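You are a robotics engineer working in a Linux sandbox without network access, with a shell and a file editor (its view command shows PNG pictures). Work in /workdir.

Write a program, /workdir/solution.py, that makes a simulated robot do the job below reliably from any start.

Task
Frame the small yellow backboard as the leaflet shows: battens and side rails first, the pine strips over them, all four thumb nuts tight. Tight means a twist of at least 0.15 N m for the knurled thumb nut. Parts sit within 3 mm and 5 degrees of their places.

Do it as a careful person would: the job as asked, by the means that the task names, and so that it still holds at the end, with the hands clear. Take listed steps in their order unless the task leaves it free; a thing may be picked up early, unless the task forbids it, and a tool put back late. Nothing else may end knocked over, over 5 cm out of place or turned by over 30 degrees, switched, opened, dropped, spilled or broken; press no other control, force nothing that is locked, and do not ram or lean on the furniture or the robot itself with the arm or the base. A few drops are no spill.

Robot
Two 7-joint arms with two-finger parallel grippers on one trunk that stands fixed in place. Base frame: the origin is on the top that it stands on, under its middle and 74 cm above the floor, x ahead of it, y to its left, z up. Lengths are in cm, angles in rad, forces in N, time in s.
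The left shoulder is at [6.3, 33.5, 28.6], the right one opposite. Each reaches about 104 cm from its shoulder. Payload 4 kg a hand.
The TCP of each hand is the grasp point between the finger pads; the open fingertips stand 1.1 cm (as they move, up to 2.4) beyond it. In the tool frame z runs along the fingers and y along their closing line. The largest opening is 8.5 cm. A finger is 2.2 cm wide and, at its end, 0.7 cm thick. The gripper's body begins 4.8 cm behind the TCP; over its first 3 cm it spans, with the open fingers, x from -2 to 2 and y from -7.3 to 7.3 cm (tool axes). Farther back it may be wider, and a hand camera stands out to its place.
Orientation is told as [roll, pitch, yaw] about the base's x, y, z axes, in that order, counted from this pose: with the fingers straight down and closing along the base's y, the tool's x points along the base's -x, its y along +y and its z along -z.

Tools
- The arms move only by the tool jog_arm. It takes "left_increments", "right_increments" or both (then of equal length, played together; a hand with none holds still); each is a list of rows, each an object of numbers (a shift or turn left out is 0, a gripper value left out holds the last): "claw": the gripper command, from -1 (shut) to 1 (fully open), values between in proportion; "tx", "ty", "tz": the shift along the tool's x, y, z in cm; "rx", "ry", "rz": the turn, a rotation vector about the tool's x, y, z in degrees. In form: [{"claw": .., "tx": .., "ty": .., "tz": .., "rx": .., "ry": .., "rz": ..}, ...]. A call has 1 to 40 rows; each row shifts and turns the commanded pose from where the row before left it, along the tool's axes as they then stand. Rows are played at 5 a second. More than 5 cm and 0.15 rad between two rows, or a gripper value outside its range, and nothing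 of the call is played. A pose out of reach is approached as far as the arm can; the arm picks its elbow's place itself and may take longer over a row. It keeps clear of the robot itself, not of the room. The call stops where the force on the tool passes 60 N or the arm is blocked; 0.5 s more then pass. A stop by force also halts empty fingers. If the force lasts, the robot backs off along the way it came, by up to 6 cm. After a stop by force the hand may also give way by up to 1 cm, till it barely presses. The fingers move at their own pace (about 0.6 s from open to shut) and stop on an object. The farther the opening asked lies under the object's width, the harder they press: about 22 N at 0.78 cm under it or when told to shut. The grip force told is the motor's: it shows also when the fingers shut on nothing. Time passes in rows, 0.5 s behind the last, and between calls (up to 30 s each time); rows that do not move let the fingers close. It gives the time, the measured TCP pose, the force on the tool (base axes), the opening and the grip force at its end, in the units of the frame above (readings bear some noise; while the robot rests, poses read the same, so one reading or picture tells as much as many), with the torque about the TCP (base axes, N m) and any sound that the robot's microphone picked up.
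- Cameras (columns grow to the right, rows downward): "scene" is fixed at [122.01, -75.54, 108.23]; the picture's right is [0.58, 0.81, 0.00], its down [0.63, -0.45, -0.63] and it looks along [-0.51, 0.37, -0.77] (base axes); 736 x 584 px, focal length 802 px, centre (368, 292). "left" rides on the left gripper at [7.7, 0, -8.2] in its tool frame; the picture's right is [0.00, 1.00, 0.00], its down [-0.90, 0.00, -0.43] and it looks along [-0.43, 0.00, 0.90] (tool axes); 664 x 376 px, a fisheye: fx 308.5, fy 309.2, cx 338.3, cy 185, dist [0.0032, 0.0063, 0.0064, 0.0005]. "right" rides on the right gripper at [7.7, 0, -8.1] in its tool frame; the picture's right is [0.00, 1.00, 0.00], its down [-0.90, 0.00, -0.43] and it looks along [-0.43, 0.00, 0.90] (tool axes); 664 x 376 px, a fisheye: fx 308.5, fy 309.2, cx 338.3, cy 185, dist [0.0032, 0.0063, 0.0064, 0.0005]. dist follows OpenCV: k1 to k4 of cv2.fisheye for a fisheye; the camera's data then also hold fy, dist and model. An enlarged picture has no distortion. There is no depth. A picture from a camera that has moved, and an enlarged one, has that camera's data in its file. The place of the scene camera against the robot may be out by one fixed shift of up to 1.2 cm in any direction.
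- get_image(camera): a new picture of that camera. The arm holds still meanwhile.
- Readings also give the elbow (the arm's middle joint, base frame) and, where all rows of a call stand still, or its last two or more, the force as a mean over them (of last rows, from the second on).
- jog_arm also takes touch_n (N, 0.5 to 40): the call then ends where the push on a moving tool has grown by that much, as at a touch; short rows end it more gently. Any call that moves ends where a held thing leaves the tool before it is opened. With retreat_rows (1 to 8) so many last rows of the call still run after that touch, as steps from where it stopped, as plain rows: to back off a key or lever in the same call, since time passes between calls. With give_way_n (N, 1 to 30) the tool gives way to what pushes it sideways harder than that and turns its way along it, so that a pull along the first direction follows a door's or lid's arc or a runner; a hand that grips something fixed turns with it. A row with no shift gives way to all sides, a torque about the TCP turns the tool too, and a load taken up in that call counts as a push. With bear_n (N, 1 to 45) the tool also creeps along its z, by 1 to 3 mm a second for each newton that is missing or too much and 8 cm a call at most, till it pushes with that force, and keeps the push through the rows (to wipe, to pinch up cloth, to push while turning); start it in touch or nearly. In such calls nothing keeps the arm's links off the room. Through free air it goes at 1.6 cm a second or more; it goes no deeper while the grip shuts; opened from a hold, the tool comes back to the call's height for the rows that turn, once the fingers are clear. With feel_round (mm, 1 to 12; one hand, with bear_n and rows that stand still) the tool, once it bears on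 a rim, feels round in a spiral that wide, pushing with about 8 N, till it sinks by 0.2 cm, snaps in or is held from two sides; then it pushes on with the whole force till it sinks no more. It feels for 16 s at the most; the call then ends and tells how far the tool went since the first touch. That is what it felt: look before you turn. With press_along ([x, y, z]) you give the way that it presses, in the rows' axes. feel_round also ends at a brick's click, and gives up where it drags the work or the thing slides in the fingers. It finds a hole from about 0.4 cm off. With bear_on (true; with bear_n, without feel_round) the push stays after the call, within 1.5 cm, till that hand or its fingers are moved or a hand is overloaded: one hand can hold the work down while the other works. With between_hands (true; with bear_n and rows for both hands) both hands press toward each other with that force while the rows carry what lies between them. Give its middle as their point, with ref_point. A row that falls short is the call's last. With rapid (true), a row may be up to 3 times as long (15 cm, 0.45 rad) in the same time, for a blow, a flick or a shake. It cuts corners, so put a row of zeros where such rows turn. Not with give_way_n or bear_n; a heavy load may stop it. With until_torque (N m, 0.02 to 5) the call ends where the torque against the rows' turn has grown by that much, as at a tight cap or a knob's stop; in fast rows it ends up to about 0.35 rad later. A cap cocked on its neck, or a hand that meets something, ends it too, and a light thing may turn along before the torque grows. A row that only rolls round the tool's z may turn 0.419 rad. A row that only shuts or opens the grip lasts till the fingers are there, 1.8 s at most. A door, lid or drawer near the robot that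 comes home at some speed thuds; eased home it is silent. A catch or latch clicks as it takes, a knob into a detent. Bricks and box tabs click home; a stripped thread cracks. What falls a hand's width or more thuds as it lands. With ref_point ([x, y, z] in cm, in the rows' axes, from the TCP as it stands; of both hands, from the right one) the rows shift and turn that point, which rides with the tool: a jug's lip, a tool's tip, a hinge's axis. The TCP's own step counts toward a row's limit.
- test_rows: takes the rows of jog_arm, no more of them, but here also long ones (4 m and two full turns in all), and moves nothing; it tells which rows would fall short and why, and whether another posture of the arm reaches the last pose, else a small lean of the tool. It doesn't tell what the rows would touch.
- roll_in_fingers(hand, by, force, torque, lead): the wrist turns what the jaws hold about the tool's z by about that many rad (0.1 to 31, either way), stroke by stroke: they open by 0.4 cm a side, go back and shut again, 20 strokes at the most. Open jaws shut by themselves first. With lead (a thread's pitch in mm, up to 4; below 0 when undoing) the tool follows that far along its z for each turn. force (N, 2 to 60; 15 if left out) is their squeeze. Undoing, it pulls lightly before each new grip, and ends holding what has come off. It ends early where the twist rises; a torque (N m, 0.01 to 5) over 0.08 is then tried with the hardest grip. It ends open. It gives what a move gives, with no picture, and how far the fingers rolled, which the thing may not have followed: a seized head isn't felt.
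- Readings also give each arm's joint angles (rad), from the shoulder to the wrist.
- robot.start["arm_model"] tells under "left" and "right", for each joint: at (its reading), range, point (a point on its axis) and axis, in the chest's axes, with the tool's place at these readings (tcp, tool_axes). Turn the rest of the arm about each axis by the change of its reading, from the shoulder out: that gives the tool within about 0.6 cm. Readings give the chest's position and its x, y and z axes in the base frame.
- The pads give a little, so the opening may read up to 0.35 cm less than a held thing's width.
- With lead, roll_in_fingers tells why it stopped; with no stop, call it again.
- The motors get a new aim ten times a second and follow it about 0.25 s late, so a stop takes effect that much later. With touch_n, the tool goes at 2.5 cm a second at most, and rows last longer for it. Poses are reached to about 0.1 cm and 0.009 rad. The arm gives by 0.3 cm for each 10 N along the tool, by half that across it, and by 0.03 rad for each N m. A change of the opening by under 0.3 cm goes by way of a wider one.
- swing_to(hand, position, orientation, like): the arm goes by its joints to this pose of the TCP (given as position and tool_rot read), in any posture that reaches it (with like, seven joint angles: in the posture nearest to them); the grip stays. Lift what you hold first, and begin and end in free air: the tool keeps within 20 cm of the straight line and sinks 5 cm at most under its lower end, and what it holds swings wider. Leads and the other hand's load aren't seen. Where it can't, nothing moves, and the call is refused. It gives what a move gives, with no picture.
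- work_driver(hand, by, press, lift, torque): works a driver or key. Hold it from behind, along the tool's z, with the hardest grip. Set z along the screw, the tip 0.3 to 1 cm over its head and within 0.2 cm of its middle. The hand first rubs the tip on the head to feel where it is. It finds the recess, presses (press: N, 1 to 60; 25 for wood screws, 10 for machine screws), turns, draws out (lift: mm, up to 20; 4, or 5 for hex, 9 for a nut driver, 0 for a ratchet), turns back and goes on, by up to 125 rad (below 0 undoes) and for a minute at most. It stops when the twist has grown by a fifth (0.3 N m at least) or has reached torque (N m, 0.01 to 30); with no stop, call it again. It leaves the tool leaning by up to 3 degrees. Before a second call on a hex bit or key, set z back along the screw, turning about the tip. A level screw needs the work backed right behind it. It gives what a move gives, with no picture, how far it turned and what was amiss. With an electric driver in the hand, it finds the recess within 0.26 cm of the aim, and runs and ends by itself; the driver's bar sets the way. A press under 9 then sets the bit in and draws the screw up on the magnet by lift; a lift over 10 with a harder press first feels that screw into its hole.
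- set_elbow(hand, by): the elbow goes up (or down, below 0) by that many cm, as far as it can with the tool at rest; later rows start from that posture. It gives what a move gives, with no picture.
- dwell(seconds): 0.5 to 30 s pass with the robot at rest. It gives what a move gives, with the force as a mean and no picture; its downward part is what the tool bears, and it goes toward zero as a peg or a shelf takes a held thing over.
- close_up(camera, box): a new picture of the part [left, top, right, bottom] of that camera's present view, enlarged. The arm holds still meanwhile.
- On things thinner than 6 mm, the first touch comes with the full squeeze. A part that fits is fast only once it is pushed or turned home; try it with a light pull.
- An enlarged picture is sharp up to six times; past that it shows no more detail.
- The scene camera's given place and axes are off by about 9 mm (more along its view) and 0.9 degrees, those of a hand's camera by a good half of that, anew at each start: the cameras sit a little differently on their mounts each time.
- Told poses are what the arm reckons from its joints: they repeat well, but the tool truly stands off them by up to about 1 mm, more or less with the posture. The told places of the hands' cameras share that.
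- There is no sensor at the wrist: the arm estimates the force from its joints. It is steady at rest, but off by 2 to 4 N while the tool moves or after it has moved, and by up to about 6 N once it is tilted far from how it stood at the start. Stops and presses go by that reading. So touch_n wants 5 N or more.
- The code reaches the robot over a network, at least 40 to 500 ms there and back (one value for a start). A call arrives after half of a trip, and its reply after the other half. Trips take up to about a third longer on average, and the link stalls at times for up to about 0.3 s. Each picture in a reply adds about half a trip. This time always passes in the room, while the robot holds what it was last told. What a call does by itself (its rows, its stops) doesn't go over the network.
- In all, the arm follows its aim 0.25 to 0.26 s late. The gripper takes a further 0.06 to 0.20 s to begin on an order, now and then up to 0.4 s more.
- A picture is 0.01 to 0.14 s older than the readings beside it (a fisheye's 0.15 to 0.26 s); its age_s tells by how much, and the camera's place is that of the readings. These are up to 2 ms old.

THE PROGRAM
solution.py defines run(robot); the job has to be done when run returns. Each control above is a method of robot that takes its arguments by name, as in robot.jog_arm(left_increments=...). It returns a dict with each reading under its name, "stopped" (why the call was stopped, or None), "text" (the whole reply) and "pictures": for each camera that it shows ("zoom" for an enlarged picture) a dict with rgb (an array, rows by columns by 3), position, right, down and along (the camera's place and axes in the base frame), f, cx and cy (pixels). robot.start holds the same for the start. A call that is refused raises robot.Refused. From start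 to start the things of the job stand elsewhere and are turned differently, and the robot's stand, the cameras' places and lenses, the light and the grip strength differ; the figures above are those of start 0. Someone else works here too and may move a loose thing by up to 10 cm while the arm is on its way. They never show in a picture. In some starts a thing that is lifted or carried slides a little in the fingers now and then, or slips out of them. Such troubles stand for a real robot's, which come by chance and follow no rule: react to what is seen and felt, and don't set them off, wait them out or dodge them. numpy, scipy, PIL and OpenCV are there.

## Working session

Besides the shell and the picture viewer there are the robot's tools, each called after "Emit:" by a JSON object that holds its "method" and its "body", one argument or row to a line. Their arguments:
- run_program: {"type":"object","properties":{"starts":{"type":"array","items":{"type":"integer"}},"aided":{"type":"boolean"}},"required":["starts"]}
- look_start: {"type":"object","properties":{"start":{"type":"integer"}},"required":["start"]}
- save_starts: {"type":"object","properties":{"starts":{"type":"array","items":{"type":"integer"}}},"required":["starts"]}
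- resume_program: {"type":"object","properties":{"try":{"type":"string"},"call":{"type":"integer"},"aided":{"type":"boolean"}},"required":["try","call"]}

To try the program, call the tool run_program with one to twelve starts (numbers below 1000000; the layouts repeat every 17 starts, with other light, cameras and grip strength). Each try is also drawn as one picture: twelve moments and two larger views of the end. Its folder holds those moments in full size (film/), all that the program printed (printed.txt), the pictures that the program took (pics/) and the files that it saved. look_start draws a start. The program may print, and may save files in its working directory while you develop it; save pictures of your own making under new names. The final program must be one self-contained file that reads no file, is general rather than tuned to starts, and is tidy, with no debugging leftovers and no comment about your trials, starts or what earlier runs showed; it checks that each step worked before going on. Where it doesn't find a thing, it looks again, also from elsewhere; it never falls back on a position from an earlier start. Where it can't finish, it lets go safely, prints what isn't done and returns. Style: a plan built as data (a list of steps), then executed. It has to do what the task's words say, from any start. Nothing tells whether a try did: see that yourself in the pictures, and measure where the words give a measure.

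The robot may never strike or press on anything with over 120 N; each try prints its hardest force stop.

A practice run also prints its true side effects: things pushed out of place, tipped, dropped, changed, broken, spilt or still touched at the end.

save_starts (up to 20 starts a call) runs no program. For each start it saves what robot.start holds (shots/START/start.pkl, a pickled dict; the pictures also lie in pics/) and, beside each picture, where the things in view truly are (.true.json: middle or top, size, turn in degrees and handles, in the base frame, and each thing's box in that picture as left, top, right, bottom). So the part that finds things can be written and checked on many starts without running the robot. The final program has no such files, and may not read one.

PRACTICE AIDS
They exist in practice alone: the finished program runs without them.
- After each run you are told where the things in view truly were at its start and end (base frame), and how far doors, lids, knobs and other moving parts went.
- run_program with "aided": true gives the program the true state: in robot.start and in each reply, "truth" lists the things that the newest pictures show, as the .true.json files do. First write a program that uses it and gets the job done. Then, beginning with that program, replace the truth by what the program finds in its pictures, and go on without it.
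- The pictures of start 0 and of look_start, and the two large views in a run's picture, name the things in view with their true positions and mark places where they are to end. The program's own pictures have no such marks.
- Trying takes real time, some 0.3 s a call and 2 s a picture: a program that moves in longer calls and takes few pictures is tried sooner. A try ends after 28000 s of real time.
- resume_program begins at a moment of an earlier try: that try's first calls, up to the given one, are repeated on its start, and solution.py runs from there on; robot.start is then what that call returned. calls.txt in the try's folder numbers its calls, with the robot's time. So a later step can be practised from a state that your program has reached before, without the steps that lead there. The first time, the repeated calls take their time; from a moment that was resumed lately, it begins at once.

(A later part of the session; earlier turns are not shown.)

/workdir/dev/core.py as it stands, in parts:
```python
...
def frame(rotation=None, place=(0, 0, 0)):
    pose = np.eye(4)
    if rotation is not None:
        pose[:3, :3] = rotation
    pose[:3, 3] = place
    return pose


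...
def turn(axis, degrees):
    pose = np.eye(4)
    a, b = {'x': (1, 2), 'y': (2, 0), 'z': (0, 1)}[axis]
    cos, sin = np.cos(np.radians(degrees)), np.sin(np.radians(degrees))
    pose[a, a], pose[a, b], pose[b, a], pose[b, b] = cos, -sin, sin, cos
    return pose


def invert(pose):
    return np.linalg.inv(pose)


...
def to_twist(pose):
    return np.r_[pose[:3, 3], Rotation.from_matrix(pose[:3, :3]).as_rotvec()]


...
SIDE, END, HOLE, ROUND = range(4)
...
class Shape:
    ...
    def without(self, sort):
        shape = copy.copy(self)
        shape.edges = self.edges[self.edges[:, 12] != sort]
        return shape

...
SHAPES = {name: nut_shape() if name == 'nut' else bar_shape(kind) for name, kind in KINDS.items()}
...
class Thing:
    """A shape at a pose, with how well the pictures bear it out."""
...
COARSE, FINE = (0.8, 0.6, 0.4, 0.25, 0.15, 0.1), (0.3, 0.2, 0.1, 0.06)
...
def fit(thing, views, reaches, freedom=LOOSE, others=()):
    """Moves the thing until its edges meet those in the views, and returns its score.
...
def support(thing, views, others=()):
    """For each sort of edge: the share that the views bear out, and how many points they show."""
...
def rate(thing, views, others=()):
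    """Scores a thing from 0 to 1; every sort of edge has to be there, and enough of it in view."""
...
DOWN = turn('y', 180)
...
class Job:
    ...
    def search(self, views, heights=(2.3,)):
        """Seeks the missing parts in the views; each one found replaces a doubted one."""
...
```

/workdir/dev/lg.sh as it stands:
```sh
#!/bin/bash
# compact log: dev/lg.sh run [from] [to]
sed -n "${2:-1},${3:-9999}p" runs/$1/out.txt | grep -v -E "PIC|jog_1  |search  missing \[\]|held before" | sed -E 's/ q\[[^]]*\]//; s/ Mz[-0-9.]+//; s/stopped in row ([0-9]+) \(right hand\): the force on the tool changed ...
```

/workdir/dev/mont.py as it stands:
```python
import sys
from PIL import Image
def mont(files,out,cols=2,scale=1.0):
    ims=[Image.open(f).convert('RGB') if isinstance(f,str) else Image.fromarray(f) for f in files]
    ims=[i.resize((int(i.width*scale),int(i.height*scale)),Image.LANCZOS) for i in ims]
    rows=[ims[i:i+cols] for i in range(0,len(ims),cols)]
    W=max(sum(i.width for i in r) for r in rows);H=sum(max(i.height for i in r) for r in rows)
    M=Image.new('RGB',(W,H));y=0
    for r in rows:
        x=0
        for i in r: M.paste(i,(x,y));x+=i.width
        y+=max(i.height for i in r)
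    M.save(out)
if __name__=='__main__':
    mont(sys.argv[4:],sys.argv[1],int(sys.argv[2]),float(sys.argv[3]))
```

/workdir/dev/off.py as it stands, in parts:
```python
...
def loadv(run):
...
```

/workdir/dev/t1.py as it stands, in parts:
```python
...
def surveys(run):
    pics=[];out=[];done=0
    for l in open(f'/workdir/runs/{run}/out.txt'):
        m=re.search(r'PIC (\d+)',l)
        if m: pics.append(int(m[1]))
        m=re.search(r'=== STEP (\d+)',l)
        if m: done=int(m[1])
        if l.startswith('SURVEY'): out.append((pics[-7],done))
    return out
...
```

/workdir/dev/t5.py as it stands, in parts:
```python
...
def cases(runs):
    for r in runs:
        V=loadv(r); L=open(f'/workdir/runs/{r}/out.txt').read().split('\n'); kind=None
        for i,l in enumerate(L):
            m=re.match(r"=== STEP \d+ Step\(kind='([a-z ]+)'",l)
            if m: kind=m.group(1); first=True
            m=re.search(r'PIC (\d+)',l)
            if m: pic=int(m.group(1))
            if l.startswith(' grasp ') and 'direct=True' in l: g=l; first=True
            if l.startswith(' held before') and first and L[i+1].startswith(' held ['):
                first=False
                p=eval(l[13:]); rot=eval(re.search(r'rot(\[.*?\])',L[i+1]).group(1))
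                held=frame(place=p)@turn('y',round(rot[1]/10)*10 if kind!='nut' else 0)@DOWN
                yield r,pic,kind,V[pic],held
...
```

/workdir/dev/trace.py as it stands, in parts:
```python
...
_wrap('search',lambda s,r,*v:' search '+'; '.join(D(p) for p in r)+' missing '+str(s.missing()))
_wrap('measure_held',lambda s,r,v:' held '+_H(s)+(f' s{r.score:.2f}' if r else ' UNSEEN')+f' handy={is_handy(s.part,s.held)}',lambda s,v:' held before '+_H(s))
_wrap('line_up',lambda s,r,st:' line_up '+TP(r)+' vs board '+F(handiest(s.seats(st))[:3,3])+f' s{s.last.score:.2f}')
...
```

```bash
cd /workdir/dev; cat > v4.py <<'EOF'
from off import *
import re
ims=[];C=[]
for r in ('016_start70','016_start77','016_start80','016_start79','013_start57','013_start58'):
    V=loadv(r); pic=None
    for l in open(f'/workdir/runs/{r}/out.txt'):
        m=re.search(r'PIC (\d+)',l)
        if m: pic=int(m[1])
        if l.startswith(' held before'): bef=l
        if l.startswith(' held [') and ('UNSEEN' in l or re.search(r',-[56]\d\.\d,',l)) and len(ims)<10 and abs(float(re.search(r'rot\[(.*?),',l)[1]))<5:
            v=V[pic]; im=v.rgb.copy(); cv2.putText(im,f'{r[4:]}:{pic}',(5,30),0,1,(255,0,0),2); ims.append(im); print(r,pic,bef.strip(),'|',l.strip())
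mont(ims,'m0.png',4,0.55)
EOF
python3 v4.py
```

```text
016_start70 75 held before [-0.1,0.18,3.44] rot[0.1,-60.2,0.3] | held [-0.1,0.18,3.44] rot[0.1,-60.2,0.3] UNSEEN handy=False
016_start77 38 held before [-0.83,0.06,2.33] rot[0.2,-39.8,-0.2] | held [-0.83,0.06,2.33] rot[0.2,-39.8,-0.2] UNSEEN handy=False
016_start80 36 held before [-0.79,-0.12,2.55] rot[0.1,-39.9,0.1] | held [-0.79,-0.12,2.55] rot[0.1,-39.9,0.1] UNSEEN handy=False
016_start79 38 held before [-1.22,-0.01,1.91] rot[0.1,-60.1,0.] | held [-1.07,-0.01,1.92] rot[0.2,-60.1,0.] s0.87 handy=False
013_start57 36 held before [0.56,-0.13,5.43] rot[0.4,-60.1,-0.1] | held [1.73,0.01,6.63] rot[0.3,-63.9,0.2] s0.66 handy=False
013_start58 64 held before [-0.14,-0.02,3.58] rot[-0.1,-60.2,-0.2] | held [-0.14,-0.02,3.58] rot[-0.1,-60.2,-0.2] UNSEEN handy=False
```

View /workdir/dev/m0.png

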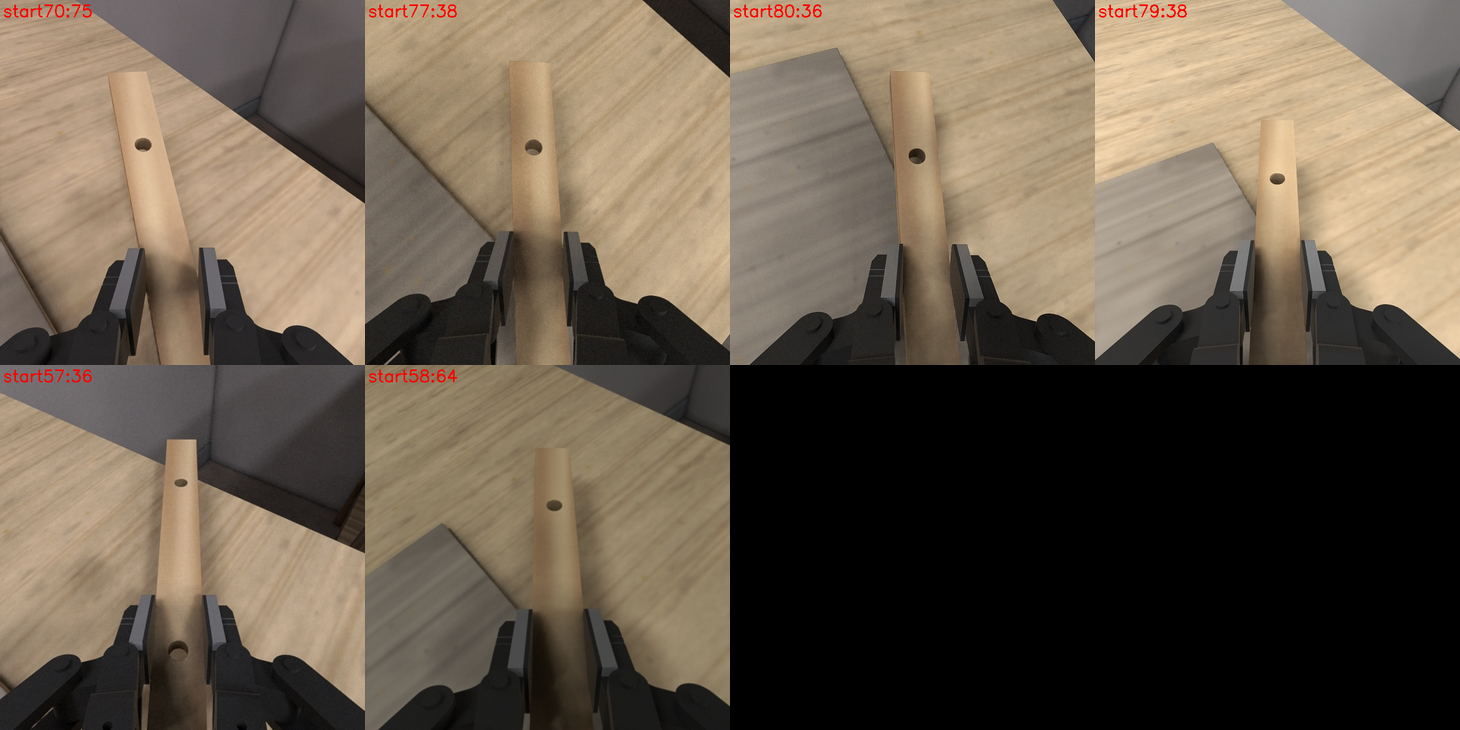

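```bash
cd /workdir; cat > dev/op.py <<'EOF'
import re,glob
for f in sorted(glob.glob('/workdir/runs/01[3-9]_*/out.txt')+glob.glob('/workdir/runs/02*/out.txt')):
    L=open(f).read().split('\n'); out=[]
    for i,l in enumerate(L):
        if l.startswith(' grasp'): k=l.split('[')[0].split()[1][:2]
        if re.search(r'#\d+ jog_(2|\d\d) ',l) and 'touch_n' in L[i-1] and float(re.search(r' o([\d.]+)',l)[1])<3.0: out.append(k+re.search(r' o([\d.]+)',l)[1])
    print(f.split('/')[3],' '.join(out))
EOF
python3 dev/op.py; for s in 51 52; do dev/lg.sh 014_start$s | grep -E -A7 "DRAG" | grep -E "DRAG|touch_n|bear_n|expect" | cut -c1-150; grep -E "^after" runs/014_start$s/out.txt; done; dev/lg.sh 016_start70 566 590 | cut -c1-160
```

```text
013_start53 ba2.39 ba2.39 si2.39 si2.39 si2.39 sh2.39 sh2.49 sh2.43
013_start57 ba2.41 ba2.41 si2.41 si2.41 sh2.41 sh2.44 lo2.41 lo2.41 lo2.41 nu2.33 nu2.33 nu2.48
013_start58 ba2.39 ba2.39 ba2.39 si2.39 si2.39 si2.39 sh2.39 sh2.44 lo2.44 lo2.39 nu2.48 nu2.32 nu2.32 nu2.48 nu2.32 nu2.48 nu2.32
013_start60 ba2.41 ba2.41 si2.41 si2.41 sh2.41 sh2.44 lo0.00 lo0.00 lo0.00
014_start51 lo0.00 nu2.32 nu2.32 nu2.48
014_start52 nu0.00 nu2.30 nu0.00 nu2.30
015_start1 nu2.30 nu2.30 nu2.48 nu2.48
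015_start17 nu2.32 nu2.32 nu2.48
015_start6 nu2.43 nu2.48 nu1.19
016_start70 ba2.40 ba2.40 si2.40 si2.40 sh2.40 sh2.44 lo1.21 lo2.55 lo2.40 lo0.00 lo0.00 lo0.00 lo0.00 lo2.60 lo0.00 lo0.00 lo1.21 lo2.60 lo2.40 nu2.49 nu2.49 nu2.49 nu2.44 nu0.00 nu2.49
016_start77 ba2.39 ba2.39 si2.39 si2.39 sh2.39 sh2.44 lo2.53 lo2.39 lo2.48 lo2.39 nu2.32 nu2.48 nu2.32 nu2.32 nu2.32 nu2.48
016_start79 ba2.39 ba2.39 si2.39 si2.39 sh2.39 sh2.48 sh2.39 lo2.39 lo2.39 nu2.48 nu2.31 nu2.44 nu2.39 nu2.31 nu2.31 nu2.48 nu2.48
016_start80 ba2.41 ba2.41 si2.41 si2.41 sh2.41 sh2.44 lo2.41 lo2.44 lo2.41 nu2.32 nu2.52 nu2.32 nu2.32 nu2.49
 DRAG nut[27.23,-30.54,1.46] h6.2 T0 s0.87 by [0.,2.5,0.] at [27.25,-30.55,4.5] yaw165.0 l-0.0 r0.0 d22
#30 jog_10 {'touch_n': 5.0} [27.7,-30.49,6.56] yaw164.9 l-1.9 r0.7 d25 F[-1.,-1.,-1.] o0.00 t66 
#31 jog_9 {'bear_n': 6.0} [27.7,-30.5,6.56] yaw164.9 l-1.9 r0.7 d25 F[0.,-1.,-1.] o0.00 t67 
expect nut[27.23,-28.04,1.46] h6.2 T0 s0.87
 DRAG batten[33.,-17.03,1.76] h90.0 T0 s0.91 by [2.5,0.,0.] at [33.04,-17.08,5.1] yaw190.0 l-0.0 r0.0 d32
#43 jog_7 {'touch_n': 5.0} [33.13,-17.1,5.07] yaw189.9 l0.2 r0.0 d32 F[-1.,-2.,3.] o0.00 t83 TOUCH7
#44 jog_9 {'bear_n': 6.0} [35.42,-17.04,5.07] yaw190.0 l-0.0 r-0.1 d34 F[-6.,-2.,8.] o0.00 t86 
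expect batten[35.5,-17.03,1.76] h90.0 T0 s0.91
 DRAG short strip[22.03,-17.07,1.47] h90.0 T0 s0.88 by [0.,3.,0.] at [22.04,-17.05,4.46] yaw205.0 l-0.0 r0.0 d24
#55 jog_8 {'touch_n': 5.0} [21.79,-17.33,4.51] yaw205.3 l-0.4 r0.2 d24 F[-1.,0.,-1.] o0.00 t99 TOUCH6
#56 jog_11 {'bear_n': 6.0} [21.81,-14.32,4.48] yaw205.4 l-0.4 r0.4 d26 F[-2.,-2.,5.] o0.00 t101 
expect short strip[22.03,-14.07,1.47] h90.0 T0 s0.88
after nut[27.25,-30.55,1.45] h-2.8 T0 s0.88
after batten[34.83,-17.05,1.77] h88.6 T0 s0.91
after short strip[22.08,-14.99,1.48] h90.1 T0 s0.86
 DRAG nut[43.4,-25.67,1.47] h-0.8 T0 s0.95 by [0.,2.5,0.] at [43.36,-25.66,4.51] yaw170.0 l-0.0 r0.0 d39
#29 jog_8 {'touch_n': 5.0} [43.33,-25.7,4.49] yaw170.1 l-0.0 r-0.2 d39 F[0.,0.,2.] o0.00 t62 TOUCH7
#30 jog_9 {'bear_n': 6.0} [43.4,-23.28,4.48] yaw170.0 l0.1 r-0.1 d39 F[-1.,-2.,6.] o0.00 t64 
expect nut[43.4,-23.17,1.47] h-0.8 T0 s0.95
 DRAG batten[32.99,-17.06,1.78] h89.9 T0 s0.96 by [2.5,0.,0.] at [33.,-17.05,5.13] yaw190.0 l-0.0 r0.0 d32
#39 jog_7 {'touch_n': 5.0} [32.97,-17.01,5.1] yaw189.9 l-0.0 r0.1 d32 F[0.,0.,2.] o0.00 t74 TOUCH7
#40 jog_9 {'bear_n': 6.0} [35.46,-17.07,5.1] yaw189.8 l-0.0 r0.1 d34 F[-3.,1.,5.] o0.00 t76 
expect batten[35.49,-17.06,1.78] h89.9 T0 s0.96
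 DRAG short strip[22.,-17.02,1.47] h89.8 T0 s0.96 by [0.,3.,0.] at [22.,-17.03,4.45] yaw205.0 l-0.0 r0.0 d24
#49 jog_7 {'touch_n': 5.0} [21.97,-17.09,4.46] yaw204.9 l-0.0 r0.2 d24 F[0.,0.,2.] o0.00 t86 TOUCH7
#50 jog_11 {'bear_n': 6.0} [21.97,-14.06,4.48] yaw204.9 l-0.0 r0.4 d26 F[0.,-2.,6.] o0.00 t89 
expect short strip[22.,-14.02,1.47] h89.8 T0 s0.96
after nut[43.44,-23.73,1.48] h-0.8 T0 s0.94
after batten[35.14,-17.15,1.76] h87.0 T0 s0.95
after short strip[21.89,-15.28,1.46] h89.9 T0 s0.95
 NO GRASP long strip[81.15,-17.71,0.62] h89.9 T0 s0.94
 DRAG long strip[81.15,-17.71,0.62] h89.9 T0 s0.94 by [-4.83,-1.29,0.] at [80.36,-17.49,3.86] yaw165.0 l20.0 r0.0 d67
#398 jog_4  [80.33,-17.47,5.35] yaw165.0 l19.8 r0.2 d67 F[0.,0.,-2.] o0.00 t617 
#399 jog_7 {'touch_n': 5.0} [80.42,-17.44,3.82] yaw164.8 l20.0 r-0.4 d67 F[1.,0.,3.] o0.00 t619 
#400 jog_19 {'bear_n': 6.0} [75.97,-18.8,3.] yaw164.7 l21.8 r-1.1 d61 F[15.,3.,7.] o0.00 t623 heard: thud, thud
#401 jog_4  [75.,-18.98,4.89] yaw164.9 l20.2 r-0.3 d61 F[2.,0.,-2.] o0.00 t625 
 NO GRASP long strip[76.32,-19.,0.62] h89.9 T0 s0.94
#402 jog_4  [74.88,-18.97,16.57] yaw165.4 l-0.1 r-0.1 d73 F[0.,0.,-2.] o8.47 t627 
 recheck long strip[76.32,-19.,0.62] h89.9 T0 s0.00
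 search long strip[81.01,-17.88,0.64] h90.0 T0 s0.94 missing []
 NO GRASP long strip[81.01,-17.88,0.64] h90.0 T0 s0.94
 DRAG long strip[81.01,-17.88,0.64] h90.0 T0 s0.94 by [-4.83,-1.29,0.] at [80.22,-17.67,3.88] yaw165.0 l20.0 r0.0 d67
#405 jog_4  [80.17,-17.7,5.46] yaw164.8 l20.0 r0.0 d67 F[2.,0.,-1.] o0.00 t630 
#406 jog_8 {'touch_n': 5.0} [80.28,-17.74,3.8] yaw164.8 l20.0 r0.0 d67 F[0.,-1.,0.] o0.00 t633 TOUCH8
#407 jog_19 {'bear_n': 6.0} [75.46,-19.07,2.63] yaw164.7 l20.9 r-0.5 d61 F[10.,1.,4.] o0.00 t637 
#408 jog_4  [74.9,-19.23,4.96] yaw164.8 l20.3 r-0.1 d61 F[2.,1.,-1.] o0.00 t638 
 NO GRASP long strip[76.18,-19.18,0.64] h90.0 T0 s0.94
#409 jog_4  [75.01,-19.49,16.64] yaw165.0 l-0.3 r0.2 d73 F[0.,2.,-3.] o8.47 t641 
 recheck long strip[76.18,-19.18,0.64] h90.0 T0 s0.00
 search long strip[79.51,-18.27,1.44] h90.3 T89 s0.80 missing []
 grasp long strip[79.51,-18.27,1.44] h90.3 T89 s0.80 -> c9.0 [79.12,-18.32,3.96] yaw90.3 l-1.2 r-9.4 d70 o3.0 skew0 x0.0
```

```bash
cd /workdir/dev; cat > v5.py <<'EOF'
from off import *
import re
ims=[]
for r in ('016_start70','016_start77','016_start80','016_start79','013_start53','013_start57','013_start58','012_start53'):
    V=loadv(r); pic=None
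    for l in open(f'/workdir/runs/{r}/out.txt'):
        m=re.search(r'PIC (\d+)',l)
        if m: pic=int(m[1])
        if l.startswith(' grasp'): kind=l.split('[')[0][7:]
        if l.startswith(' held [') and kind!='nut' and ('UNSEEN' in l or float(re.search(r' s(0\.\d+)',l)[1])<.7):
            v=V[pic]; a,b=[eval(x) for x in re.findall(r'\[.*?\]',l)]
            out=[]
            for F in (DOWN,np.eye(4)):
                held=frame(Rotation.from_rotvec(np.radians(b)).as_matrix(),a)@F
                for pitch in (0,-10,10):
                    t=Thing(kind,SHAPES[kind].without(END),v.tool@turn('y',pitch)@held); fit(t,[v],COARSE[1:]+FINE[-1:],np.array([0.6, 0.15, 0.4, 0.02, 0.08, 0.02]))
                    f=Thing(kind,SHAPES[kind],t.pose); rate(f,[v]); s,n=support(f,[v]); d=to_twist(invert(v.tool@held)@t.pose)
                    out.append(f'{t.score:.2f}/{f.score:.2f} {np.round(s[:3],2)}{n[:3]} p{np.degrees(d[4]):.0f}')
                break
            print(r[4:],pic,kind[:4],b,' | '.join(out))
EOF
python3 v5.py
```

```text
start70 32 long [-88.9, 15.6, 15.5] 0.51/0.34 [0.89 0.07 0.  ][56.  4.  0.] p-0 | 0.36/0.36 [0.63 0.   0.  ][35.  0.  0.] p2 | 0.32/0.19 [0.56 0.02 0.  ][58.  4.  0.] p-2
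start70 75 long [0.1, -60.2, 0.3] 0.11/0.12 [0.08 0.12 0.09][45.  7. 16.] p0 | 0.20/0.18 [0.12 0.14 0.26][44.  7. 16.] p-11 | 0.11/0.10 [0.08 0.07 0.11][46.  7. 16.] p10
start70 87 long [89.9, 0.1, 0.0] 0.39/0.39 [0.68 0.   0.  ][34.  0.  0.] p-0 | 0.33/0.33 [0.58 0.   0.  ][34.  0.  0.] p0 | 0.30/0.30 [0.52 0.   0.  ][34.  0.  0.] p0
start77 32 long [-0.6, 20.2, -3.3] 0.76/0.61 [0.77 0.37 0.72][62.  7. 32.] p-2 | 0.54/0.54 [0.49 0.   0.56][49.  0. 32.] p-10 | 0.51/0.26 [0.58 0.05 0.42][58.  7. 32.] p3
start77 38 long [0.2, -39.8, -0.2] 0.22/0.19 [0.17 0.12 0.23][43.  7. 16.] p-0 | 0.24/0.17 [0.23 0.06 0.21][41.  7. 16.] p-10 | 0.22/0.19 [0.18 0.13 0.22][45.  7. 16.] p10
start80 36 long [0.1, -39.9, 0.1] 0.25/0.24 [0.2  0.2  0.27][42.  7. 16.] p-1 | 0.24/0.14 [0.27 0.03 0.19][41.  7. 16.] p-12 | 0.23/0.20 [0.18 0.13 0.23][43.  7. 16.] p10
start57 36 long [0.3, -63.9, 0.2] 0.68/0.24 [0.74 0.01 0.59][50.  7. 32.] p-0 | 0.34/0.16 [0.62 0.01 0.17][51.  7. 32.] p-6 | 0.33/0.21 [0.59 0.06 0.16][53.  7. 32.] p8
start58 64 long [-0.1, -60.2, -0.2] 0.35/0.14 [0.57 0.   0.19][39.  7. 16.] p5 | 0.14/0.07 [0.45 0.   0.02][40.  7. 16.] p-6 | 0.36/0.17 [0.48 0.02 0.23][43.  7. 23.] p7
start53 10 long [88.9, 15.8, -16.0] 0.52/0.80 [0.91 0.88 0.  ][58.  4.  0.] p0 | 0.32/0.32 [0.55 0.   0.  ][45.  0.  0.] p-1 | 0.33/0.17 [0.57 0.01 0.  ][56.  4.  0.] p1
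```

```bash
cd /workdir; wc -l src/*.py; cat src/a_head.py src/b_shapes.py
```

```text
  102 src/a_head.py
  180 src/b_shapes.py
  160 src/c_vision.py
  287 src/d_find.py
  194 src/e_arm.py
  224 src/f_plan.py
  625 src/g_job.py
 1772 total
"""Frames the yellow backboard: battens, side rails, pine strips, then the four thumb nuts.

The right hand does the work and its camera does the looking.  Every thing is found by fitting
the edges of its shape to pictures.  Lengths are in cm, angles in degrees unless said otherwise,
and a pose is a 4 x 4 matrix in the base frame.
"""
import contextlib
import copy
import functools
import itertools
from collections import namedtuple

import cv2
import numpy as np
from scipy.spatial.transform import Rotation

cv2.setNumThreads(1)

# ---------------------------------------------------------------- the kit and the plan

Kind = namedtuple('Kind', 'size dowel_holes stud_holes')
KINDS = {
    'batten': Kind((28.0, 2.4, 1.8), 6.0, 12.8),
    'side rail': Kind((15.1, 2.4, 1.8), 4.0, None),
    'short strip': Kind((20.0, 2.4, 1.2), 4.0, 8.8),
    'long strip': Kind((23.1, 2.4, 1.2), 6.0, None),
    'nut': Kind((2.52, 2.52, 1.2), None, None),
}
BACKBOARD_SIZE = (28.0, 20.0, 0.9)
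WORK_BOARD_SIZE = (80.0, 32.0, 0.9)
DOWEL_TOP, STUD_TOP = 2.9, 4.15     # over the backboard's face

# The steps in the leaflet's order.  Each names what is done to a part, and the middle and the turn
# of the part's place in the frame of the backboard's face.
Step = namedtuple('Step', 'action kind x y z turn')
CORNERS = [(x, y) for y in (8.8, -8.8) for x in (-12.8, 12.8)]
PLAN = (
    [Step('fit', 'batten', 0.0, y, 0.9, 0) for y in (8.8, -8.8)]
    + [Step('fit', 'side rail', x, 0.0, 0.9, 90) for x in (-12.8, 12.8)]
    + [Step('fit', 'short strip', x, 0.0, 2.4, 90) for x in (-12.8, 12.8)]
    + [Step('fit', 'long strip', 0.0, y, 2.4, 0) for y in (8.8, -8.8)]
    + [Step('fit', 'nut', x, y, 3.6, 0) for x, y in CORNERS]
    + [Step('tighten', 'nut', x, y, 3.6, 0) for x, y in CORNERS]
)


# ---------------------------------------------------------------- poses

def frame(rotation=None, place=(0, 0, 0)):
    pose = np.eye(4)
    if rotation is not None:
        pose[:3, :3] = rotation
    pose[:3, 3] = place
    return pose


def shift(x=0.0, y=0.0, z=0.0):
    return frame(place=(x, y, z))


def turn(axis, degrees):
    pose = np.eye(4)
    a, b = {'x': (1, 2), 'y': (2, 0), 'z': (0, 1)}[axis]
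    cos, sin = np.cos(np.radians(degrees)), np.sin(np.radians(degrees))
    pose[a, a], pose[a, b], pose[b, a], pose[b, b] = cos, -sin, sin, cos
    return pose


def invert(pose):
    return np.linalg.inv(pose)


def apply(pose, points):
    return np.asarray(points) @ pose[:3, :3].T + pose[:3, 3]


def from_twist(twist):
    """The pose of a shift and a rotation vector (rad)."""
    return frame(cv2.Rodrigues(np.array(twist[3:], float))[0], twist[:3])


def to_twist(pose):
    return np.r_[pose[:3, 3], Rotation.from_matrix(pose[:3, :3]).as_rotvec()]


def heading(pose):
    return np.degrees(np.arctan2(pose[1, 0], pose[0, 0]))


def tilt(pose):
    """The angle between the pose's z axis and the vertical, whichever end is up."""
    return np.degrees(np.arccos(min(1.0, abs(pose[2, 2]))))


def nearest_twin(pose, other):
    """The pose, or the same turned half round its z axis, whichever is nearer to the other."""
    return pose if pose[:3, 0] @ other[:3, 0] >= 0 else pose @ turn('z', 180)


def norm(vector):
    return float(np.linalg.norm(vector))


# ---------------------------------------------------------------- shapes

SIDE, END, HOLE, ROUND = range(4)
SIGNS = np.array(list(itertools.product((-1, 1), repeat=3)))


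class Shape:
    """A rigid thing: its edges, its upright rods, and the boxes that it fills.

    An edge row holds a point, its tangent, the normals of the two faces and the edge's sort.
    """

    def __init__(self):
        self.edges = np.zeros((0, 13))
        self.rods = []
        self.boxes = []
        self.core = np.zeros((1, 3))

    def add_edges(self, points, tangent, first, second, sort):
        columns = [np.broadcast_to(c, points.shape) for c in (points, tangent, first, second)]
        self.edges = np.vstack([self.edges, np.column_stack(columns + [np.full(len(points), sort)])])

    def add_box(self, size, z=0.0):
        half, axes = np.array(size) / 2, np.eye(3)
        self.boxes.append((shift(z=z), half))
        for along, a, b in ((0, 1, 2), (1, 0, 2), (2, 0, 1)):
            count = int(np.clip(size[along] / 0.6, (7, 7, 4)[along], 40))
            spread = (np.arange(count) + 0.5) / count * 2 - 1
            for sign_a, sign_b in itertools.product((-1, 1), repeat=2):
                first, second = sign_a * axes[a], sign_b * axes[b]
                points = (spread[:, None] * axes[along] + first + second) * half + (0, 0, z)
                self.add_edges(points, axes[along], first, second, END if along else SIDE)

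    def add_circle(self, centre, radius, face, sort, count=12):
        angle = np.arange(count) * 2 * np.pi / count
        out = np.c_[np.cos(angle), np.sin(angle), 0 * angle]
        face = np.array([0, 0, face])
        self.add_edges(centre + radius * out, np.cross((0, 0, 1), out), face,
                       face if sort == HOLE else out, sort)

    def add_peg(self, x, y, radius, top, tip_radius):
        self.rods.append((x, y, radius, 0.1, top - 0.2, ROUND))
        self.add_circle(np.array([x, y, top]), tip_radius, 1, ROUND, 8)
        self.boxes.append((shift(x, y, top / 2), np.array([0.75 * radius, 0.75 * radius, top / 2])))

    def joined(self, other, pose):
        """This shape with another one fixed to it at a pose that is not tilted."""
        whole = Shape()
        moved = other.edges.copy()
        moved[:, :12] = (moved[:, :12].reshape(-1, 3) @ pose[:3, :3].T).reshape(-1, 12)
        moved[:, :3] += pose[:3, 3]
        x, y, z = pose[:3, 3]
        whole.edges = np.vstack([self.edges, moved])
        whole.rods = self.rods + [(x, y, r, z + low, z + high, ROUND) for _, _, r, low, high, _ in other.rods]
        whole.boxes = self.boxes + other.boxes_at(pose)
        return whole

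    def without(self, sort):
        shape = copy.copy(self)
        shape.edges = self.edges[self.edges[:, 12] != sort]
        return shape

    def boxes_at(self, pose):
        return [(pose @ place, half) for place, half in self.boxes]

    def outline(self, eye):
        """Points, tangents and sorts of the edges that face an eye given in the shape's frame."""
        sight = eye - self.edges[:, :3]
        sight /= np.linalg.norm(sight, axis=1)[:, None]
        facing = np.maximum((sight * self.edges[:, 6:9]).sum(1), (sight * self.edges[:, 9:12]).sum(1))
        rows = [self.edges[facing > np.where(self.edges[:, 12] == HOLE, 0.3, 0.02)][:, [0, 1, 2, 3, 4, 5, 12]]]
        for x, y, radius, low, high, sort in self.rods:
            away = eye[:2] - (x, y)
            if norm(away) > 2 * radius:
                angles = np.arctan2(away[1], away[0]) + np.array([-1, 1]) * np.arccos(radius / norm(away))
                rows.append([(x + radius * np.cos(a), y + radius * np.sin(a), z, 0, 0, 1, sort)
                             for a in angles for z in np.linspace(low, high, 3 + int(1.5 * (high - low)))])
        rows = np.vstack(rows)
        return rows[:, :3], rows[:, 3:6], rows[:, 6].astype(int)


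def bar_shape(kind):
    shape = Shape()
    shape.add_box(kind.size)
    shape.core = np.linspace(-0.45, 0.45, 15)[:, None] * (kind.size[0], 0, 0)
    for x, radius in ((kind.dowel_holes, 0.46), (kind.stud_holes, 0.375)):
        for sign, face in itertools.product((-1, 1), repeat=2) if x else ():
            shape.add_circle(np.array([sign * x, 0, face * kind.size[2] / 2]), radius, face, HOLE, 16)
    return shape


def nut_shape(radius=1.265, collar=0.66, step=-0.26, hole=0.31):
    """A knurled disc on a collar; the collar's edges show only where its wall does."""
    shape = Shape()
    for r, low, high, sort in ((radius, step, 0.6, ROUND), (collar, -0.6, step, END)):
        half = np.array([0.92 * r, 0.39 * r, (high - low) / 2])
        shape.boxes += [(shift(z=(low + high) / 2) @ turn('z', angle), half) for angle in (0, 45, 90, 135)]
        shape.rods.append((0, 0, r, low + 0.12, high - 0.12, sort))
        for z, face in ((low, -1), (high, 1)):
            shape.add_circle(np.array([0, 0, z]), r, face * (sort == ROUND), sort, int(30 * r))
    for face in (-1, 1):
        shape.add_circle(np.array([0, 0, 0.6 * face]), hole, face, HOLE, 16)
    return shape


def board_shape(size, pegs=False):
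    """A board whose frame lies in the middle of its upper face."""
    shape = Shape()
    shape.add_box(size, -size[2] / 2)
    if pegs:
        for a, b in itertools.product((-1, 1), repeat=2):
            shape.add_peg(6.0 * a, 8.8 * b, 0.4, DOWEL_TOP, 0.29)
            shape.add_peg(12.8 * a, 4.0 * b, 0.4, DOWEL_TOP, 0.29)
            shape.add_peg(12.8 * a, 8.8 * b, 0.3, STUD_TOP, 0.2)
    return shape


SHAPES = {name: nut_shape() if name == 'nut' else bar_shape(kind) for name, kind in KINDS.items()}
BACKBOARD = board_shape(BACKBOARD_SIZE, pegs=True)
WORK_BOARD = board_shape(WORK_BOARD_SIZE)


class Thing:
    """A shape at a pose, with how well the pictures bear it out."""

    def __init__(self, kind, shape, pose, score=0.0):
        self.kind, self.shape, self.pose, self.score = kind, shape, pose, score

    @property
    def place(self):
        return self.pose[:3, 3]

    def boxes(self):
        return self.shape.boxes_at(self.pose)


class Boxes:
    """Boxes, each a pose and half sizes, packed for quick tests of many points."""

    def __init__(self, boxes):
        self.into = invert(np.reshape([pose for pose, _ in boxes], (-1, 4, 4)))[:, :3].astype(np.float32)
        self.halves = np.array([half for _, half in boxes], np.float32).reshape(-1, 3, 1)

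    def local(self, points):
        """The points in each box's axes, by box, axis and point."""
        points = np.vstack([np.transpose(points), np.ones(len(points))]).astype(np.float32)
        return (self.into.reshape(-1, 4) @ points).reshape(-1, 3, points.shape[1])

    def clearance(self, points):
        """The least gap between the points and the boxes, below 0 if a point lies inside."""
        return float((np.abs(self.local(points)) - self.halves).max(axis=1).min(initial=np.inf))

    def hide(self, eye, points):
        """Which of the points are hidden from the eye."""
        start = self.local([eye])
        ray = self.local(points) - start + 1e-6
        near, far = (0.04 - self.halves - start) / ray, (self.halves - 0.04 - start) / ray
        enter, leave = np.minimum(near, far).max(axis=1), np.maximum(near, far).min(axis=1)
        return ((enter < leave) & (enter < 1) & (leave > 0)).any(axis=0)


def finger_reach(opening):
    """How far the fingertips stand beyond the TCP."""
    return float(np.interp(opening, (2.4, 3.3, 5.0, 7.0, 8.5), (2.4, 2.33, 2.08, 1.6, 1.08)))


def gripper_boxes(opening):
    """The fingers, the gripper's body, the wrist and the camera, in the tool frame."""
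    tip, inner = finger_reach(opening), opening / 2
    boxes = []
    for side in (-1, 1):
        for low, high, thick in ((0, 1.2, 0.8), (1.2, 2.6, 1.3), (2.6, 4.2, 2.0), (4.2, 7.2, 3.4)):
            boxes.append((shift(0, side * (inner + thick / 2), tip - (low + high) / 2),
                          np.array([1.1 if low < 4 else 1.9, thick / 2, (high - low) / 2])))
    boxes.append((shift(z=-6.3), np.array([2.0, 6.3 + opening / 8.5, 1.5])))
    boxes.append((shift(z=-20.0), np.array([4.2, 4.6, 12.2])))
    boxes.append((shift(7.9, 0, -10.6), np.array([2.2, 2.6, 2.4])))
    return boxes
```

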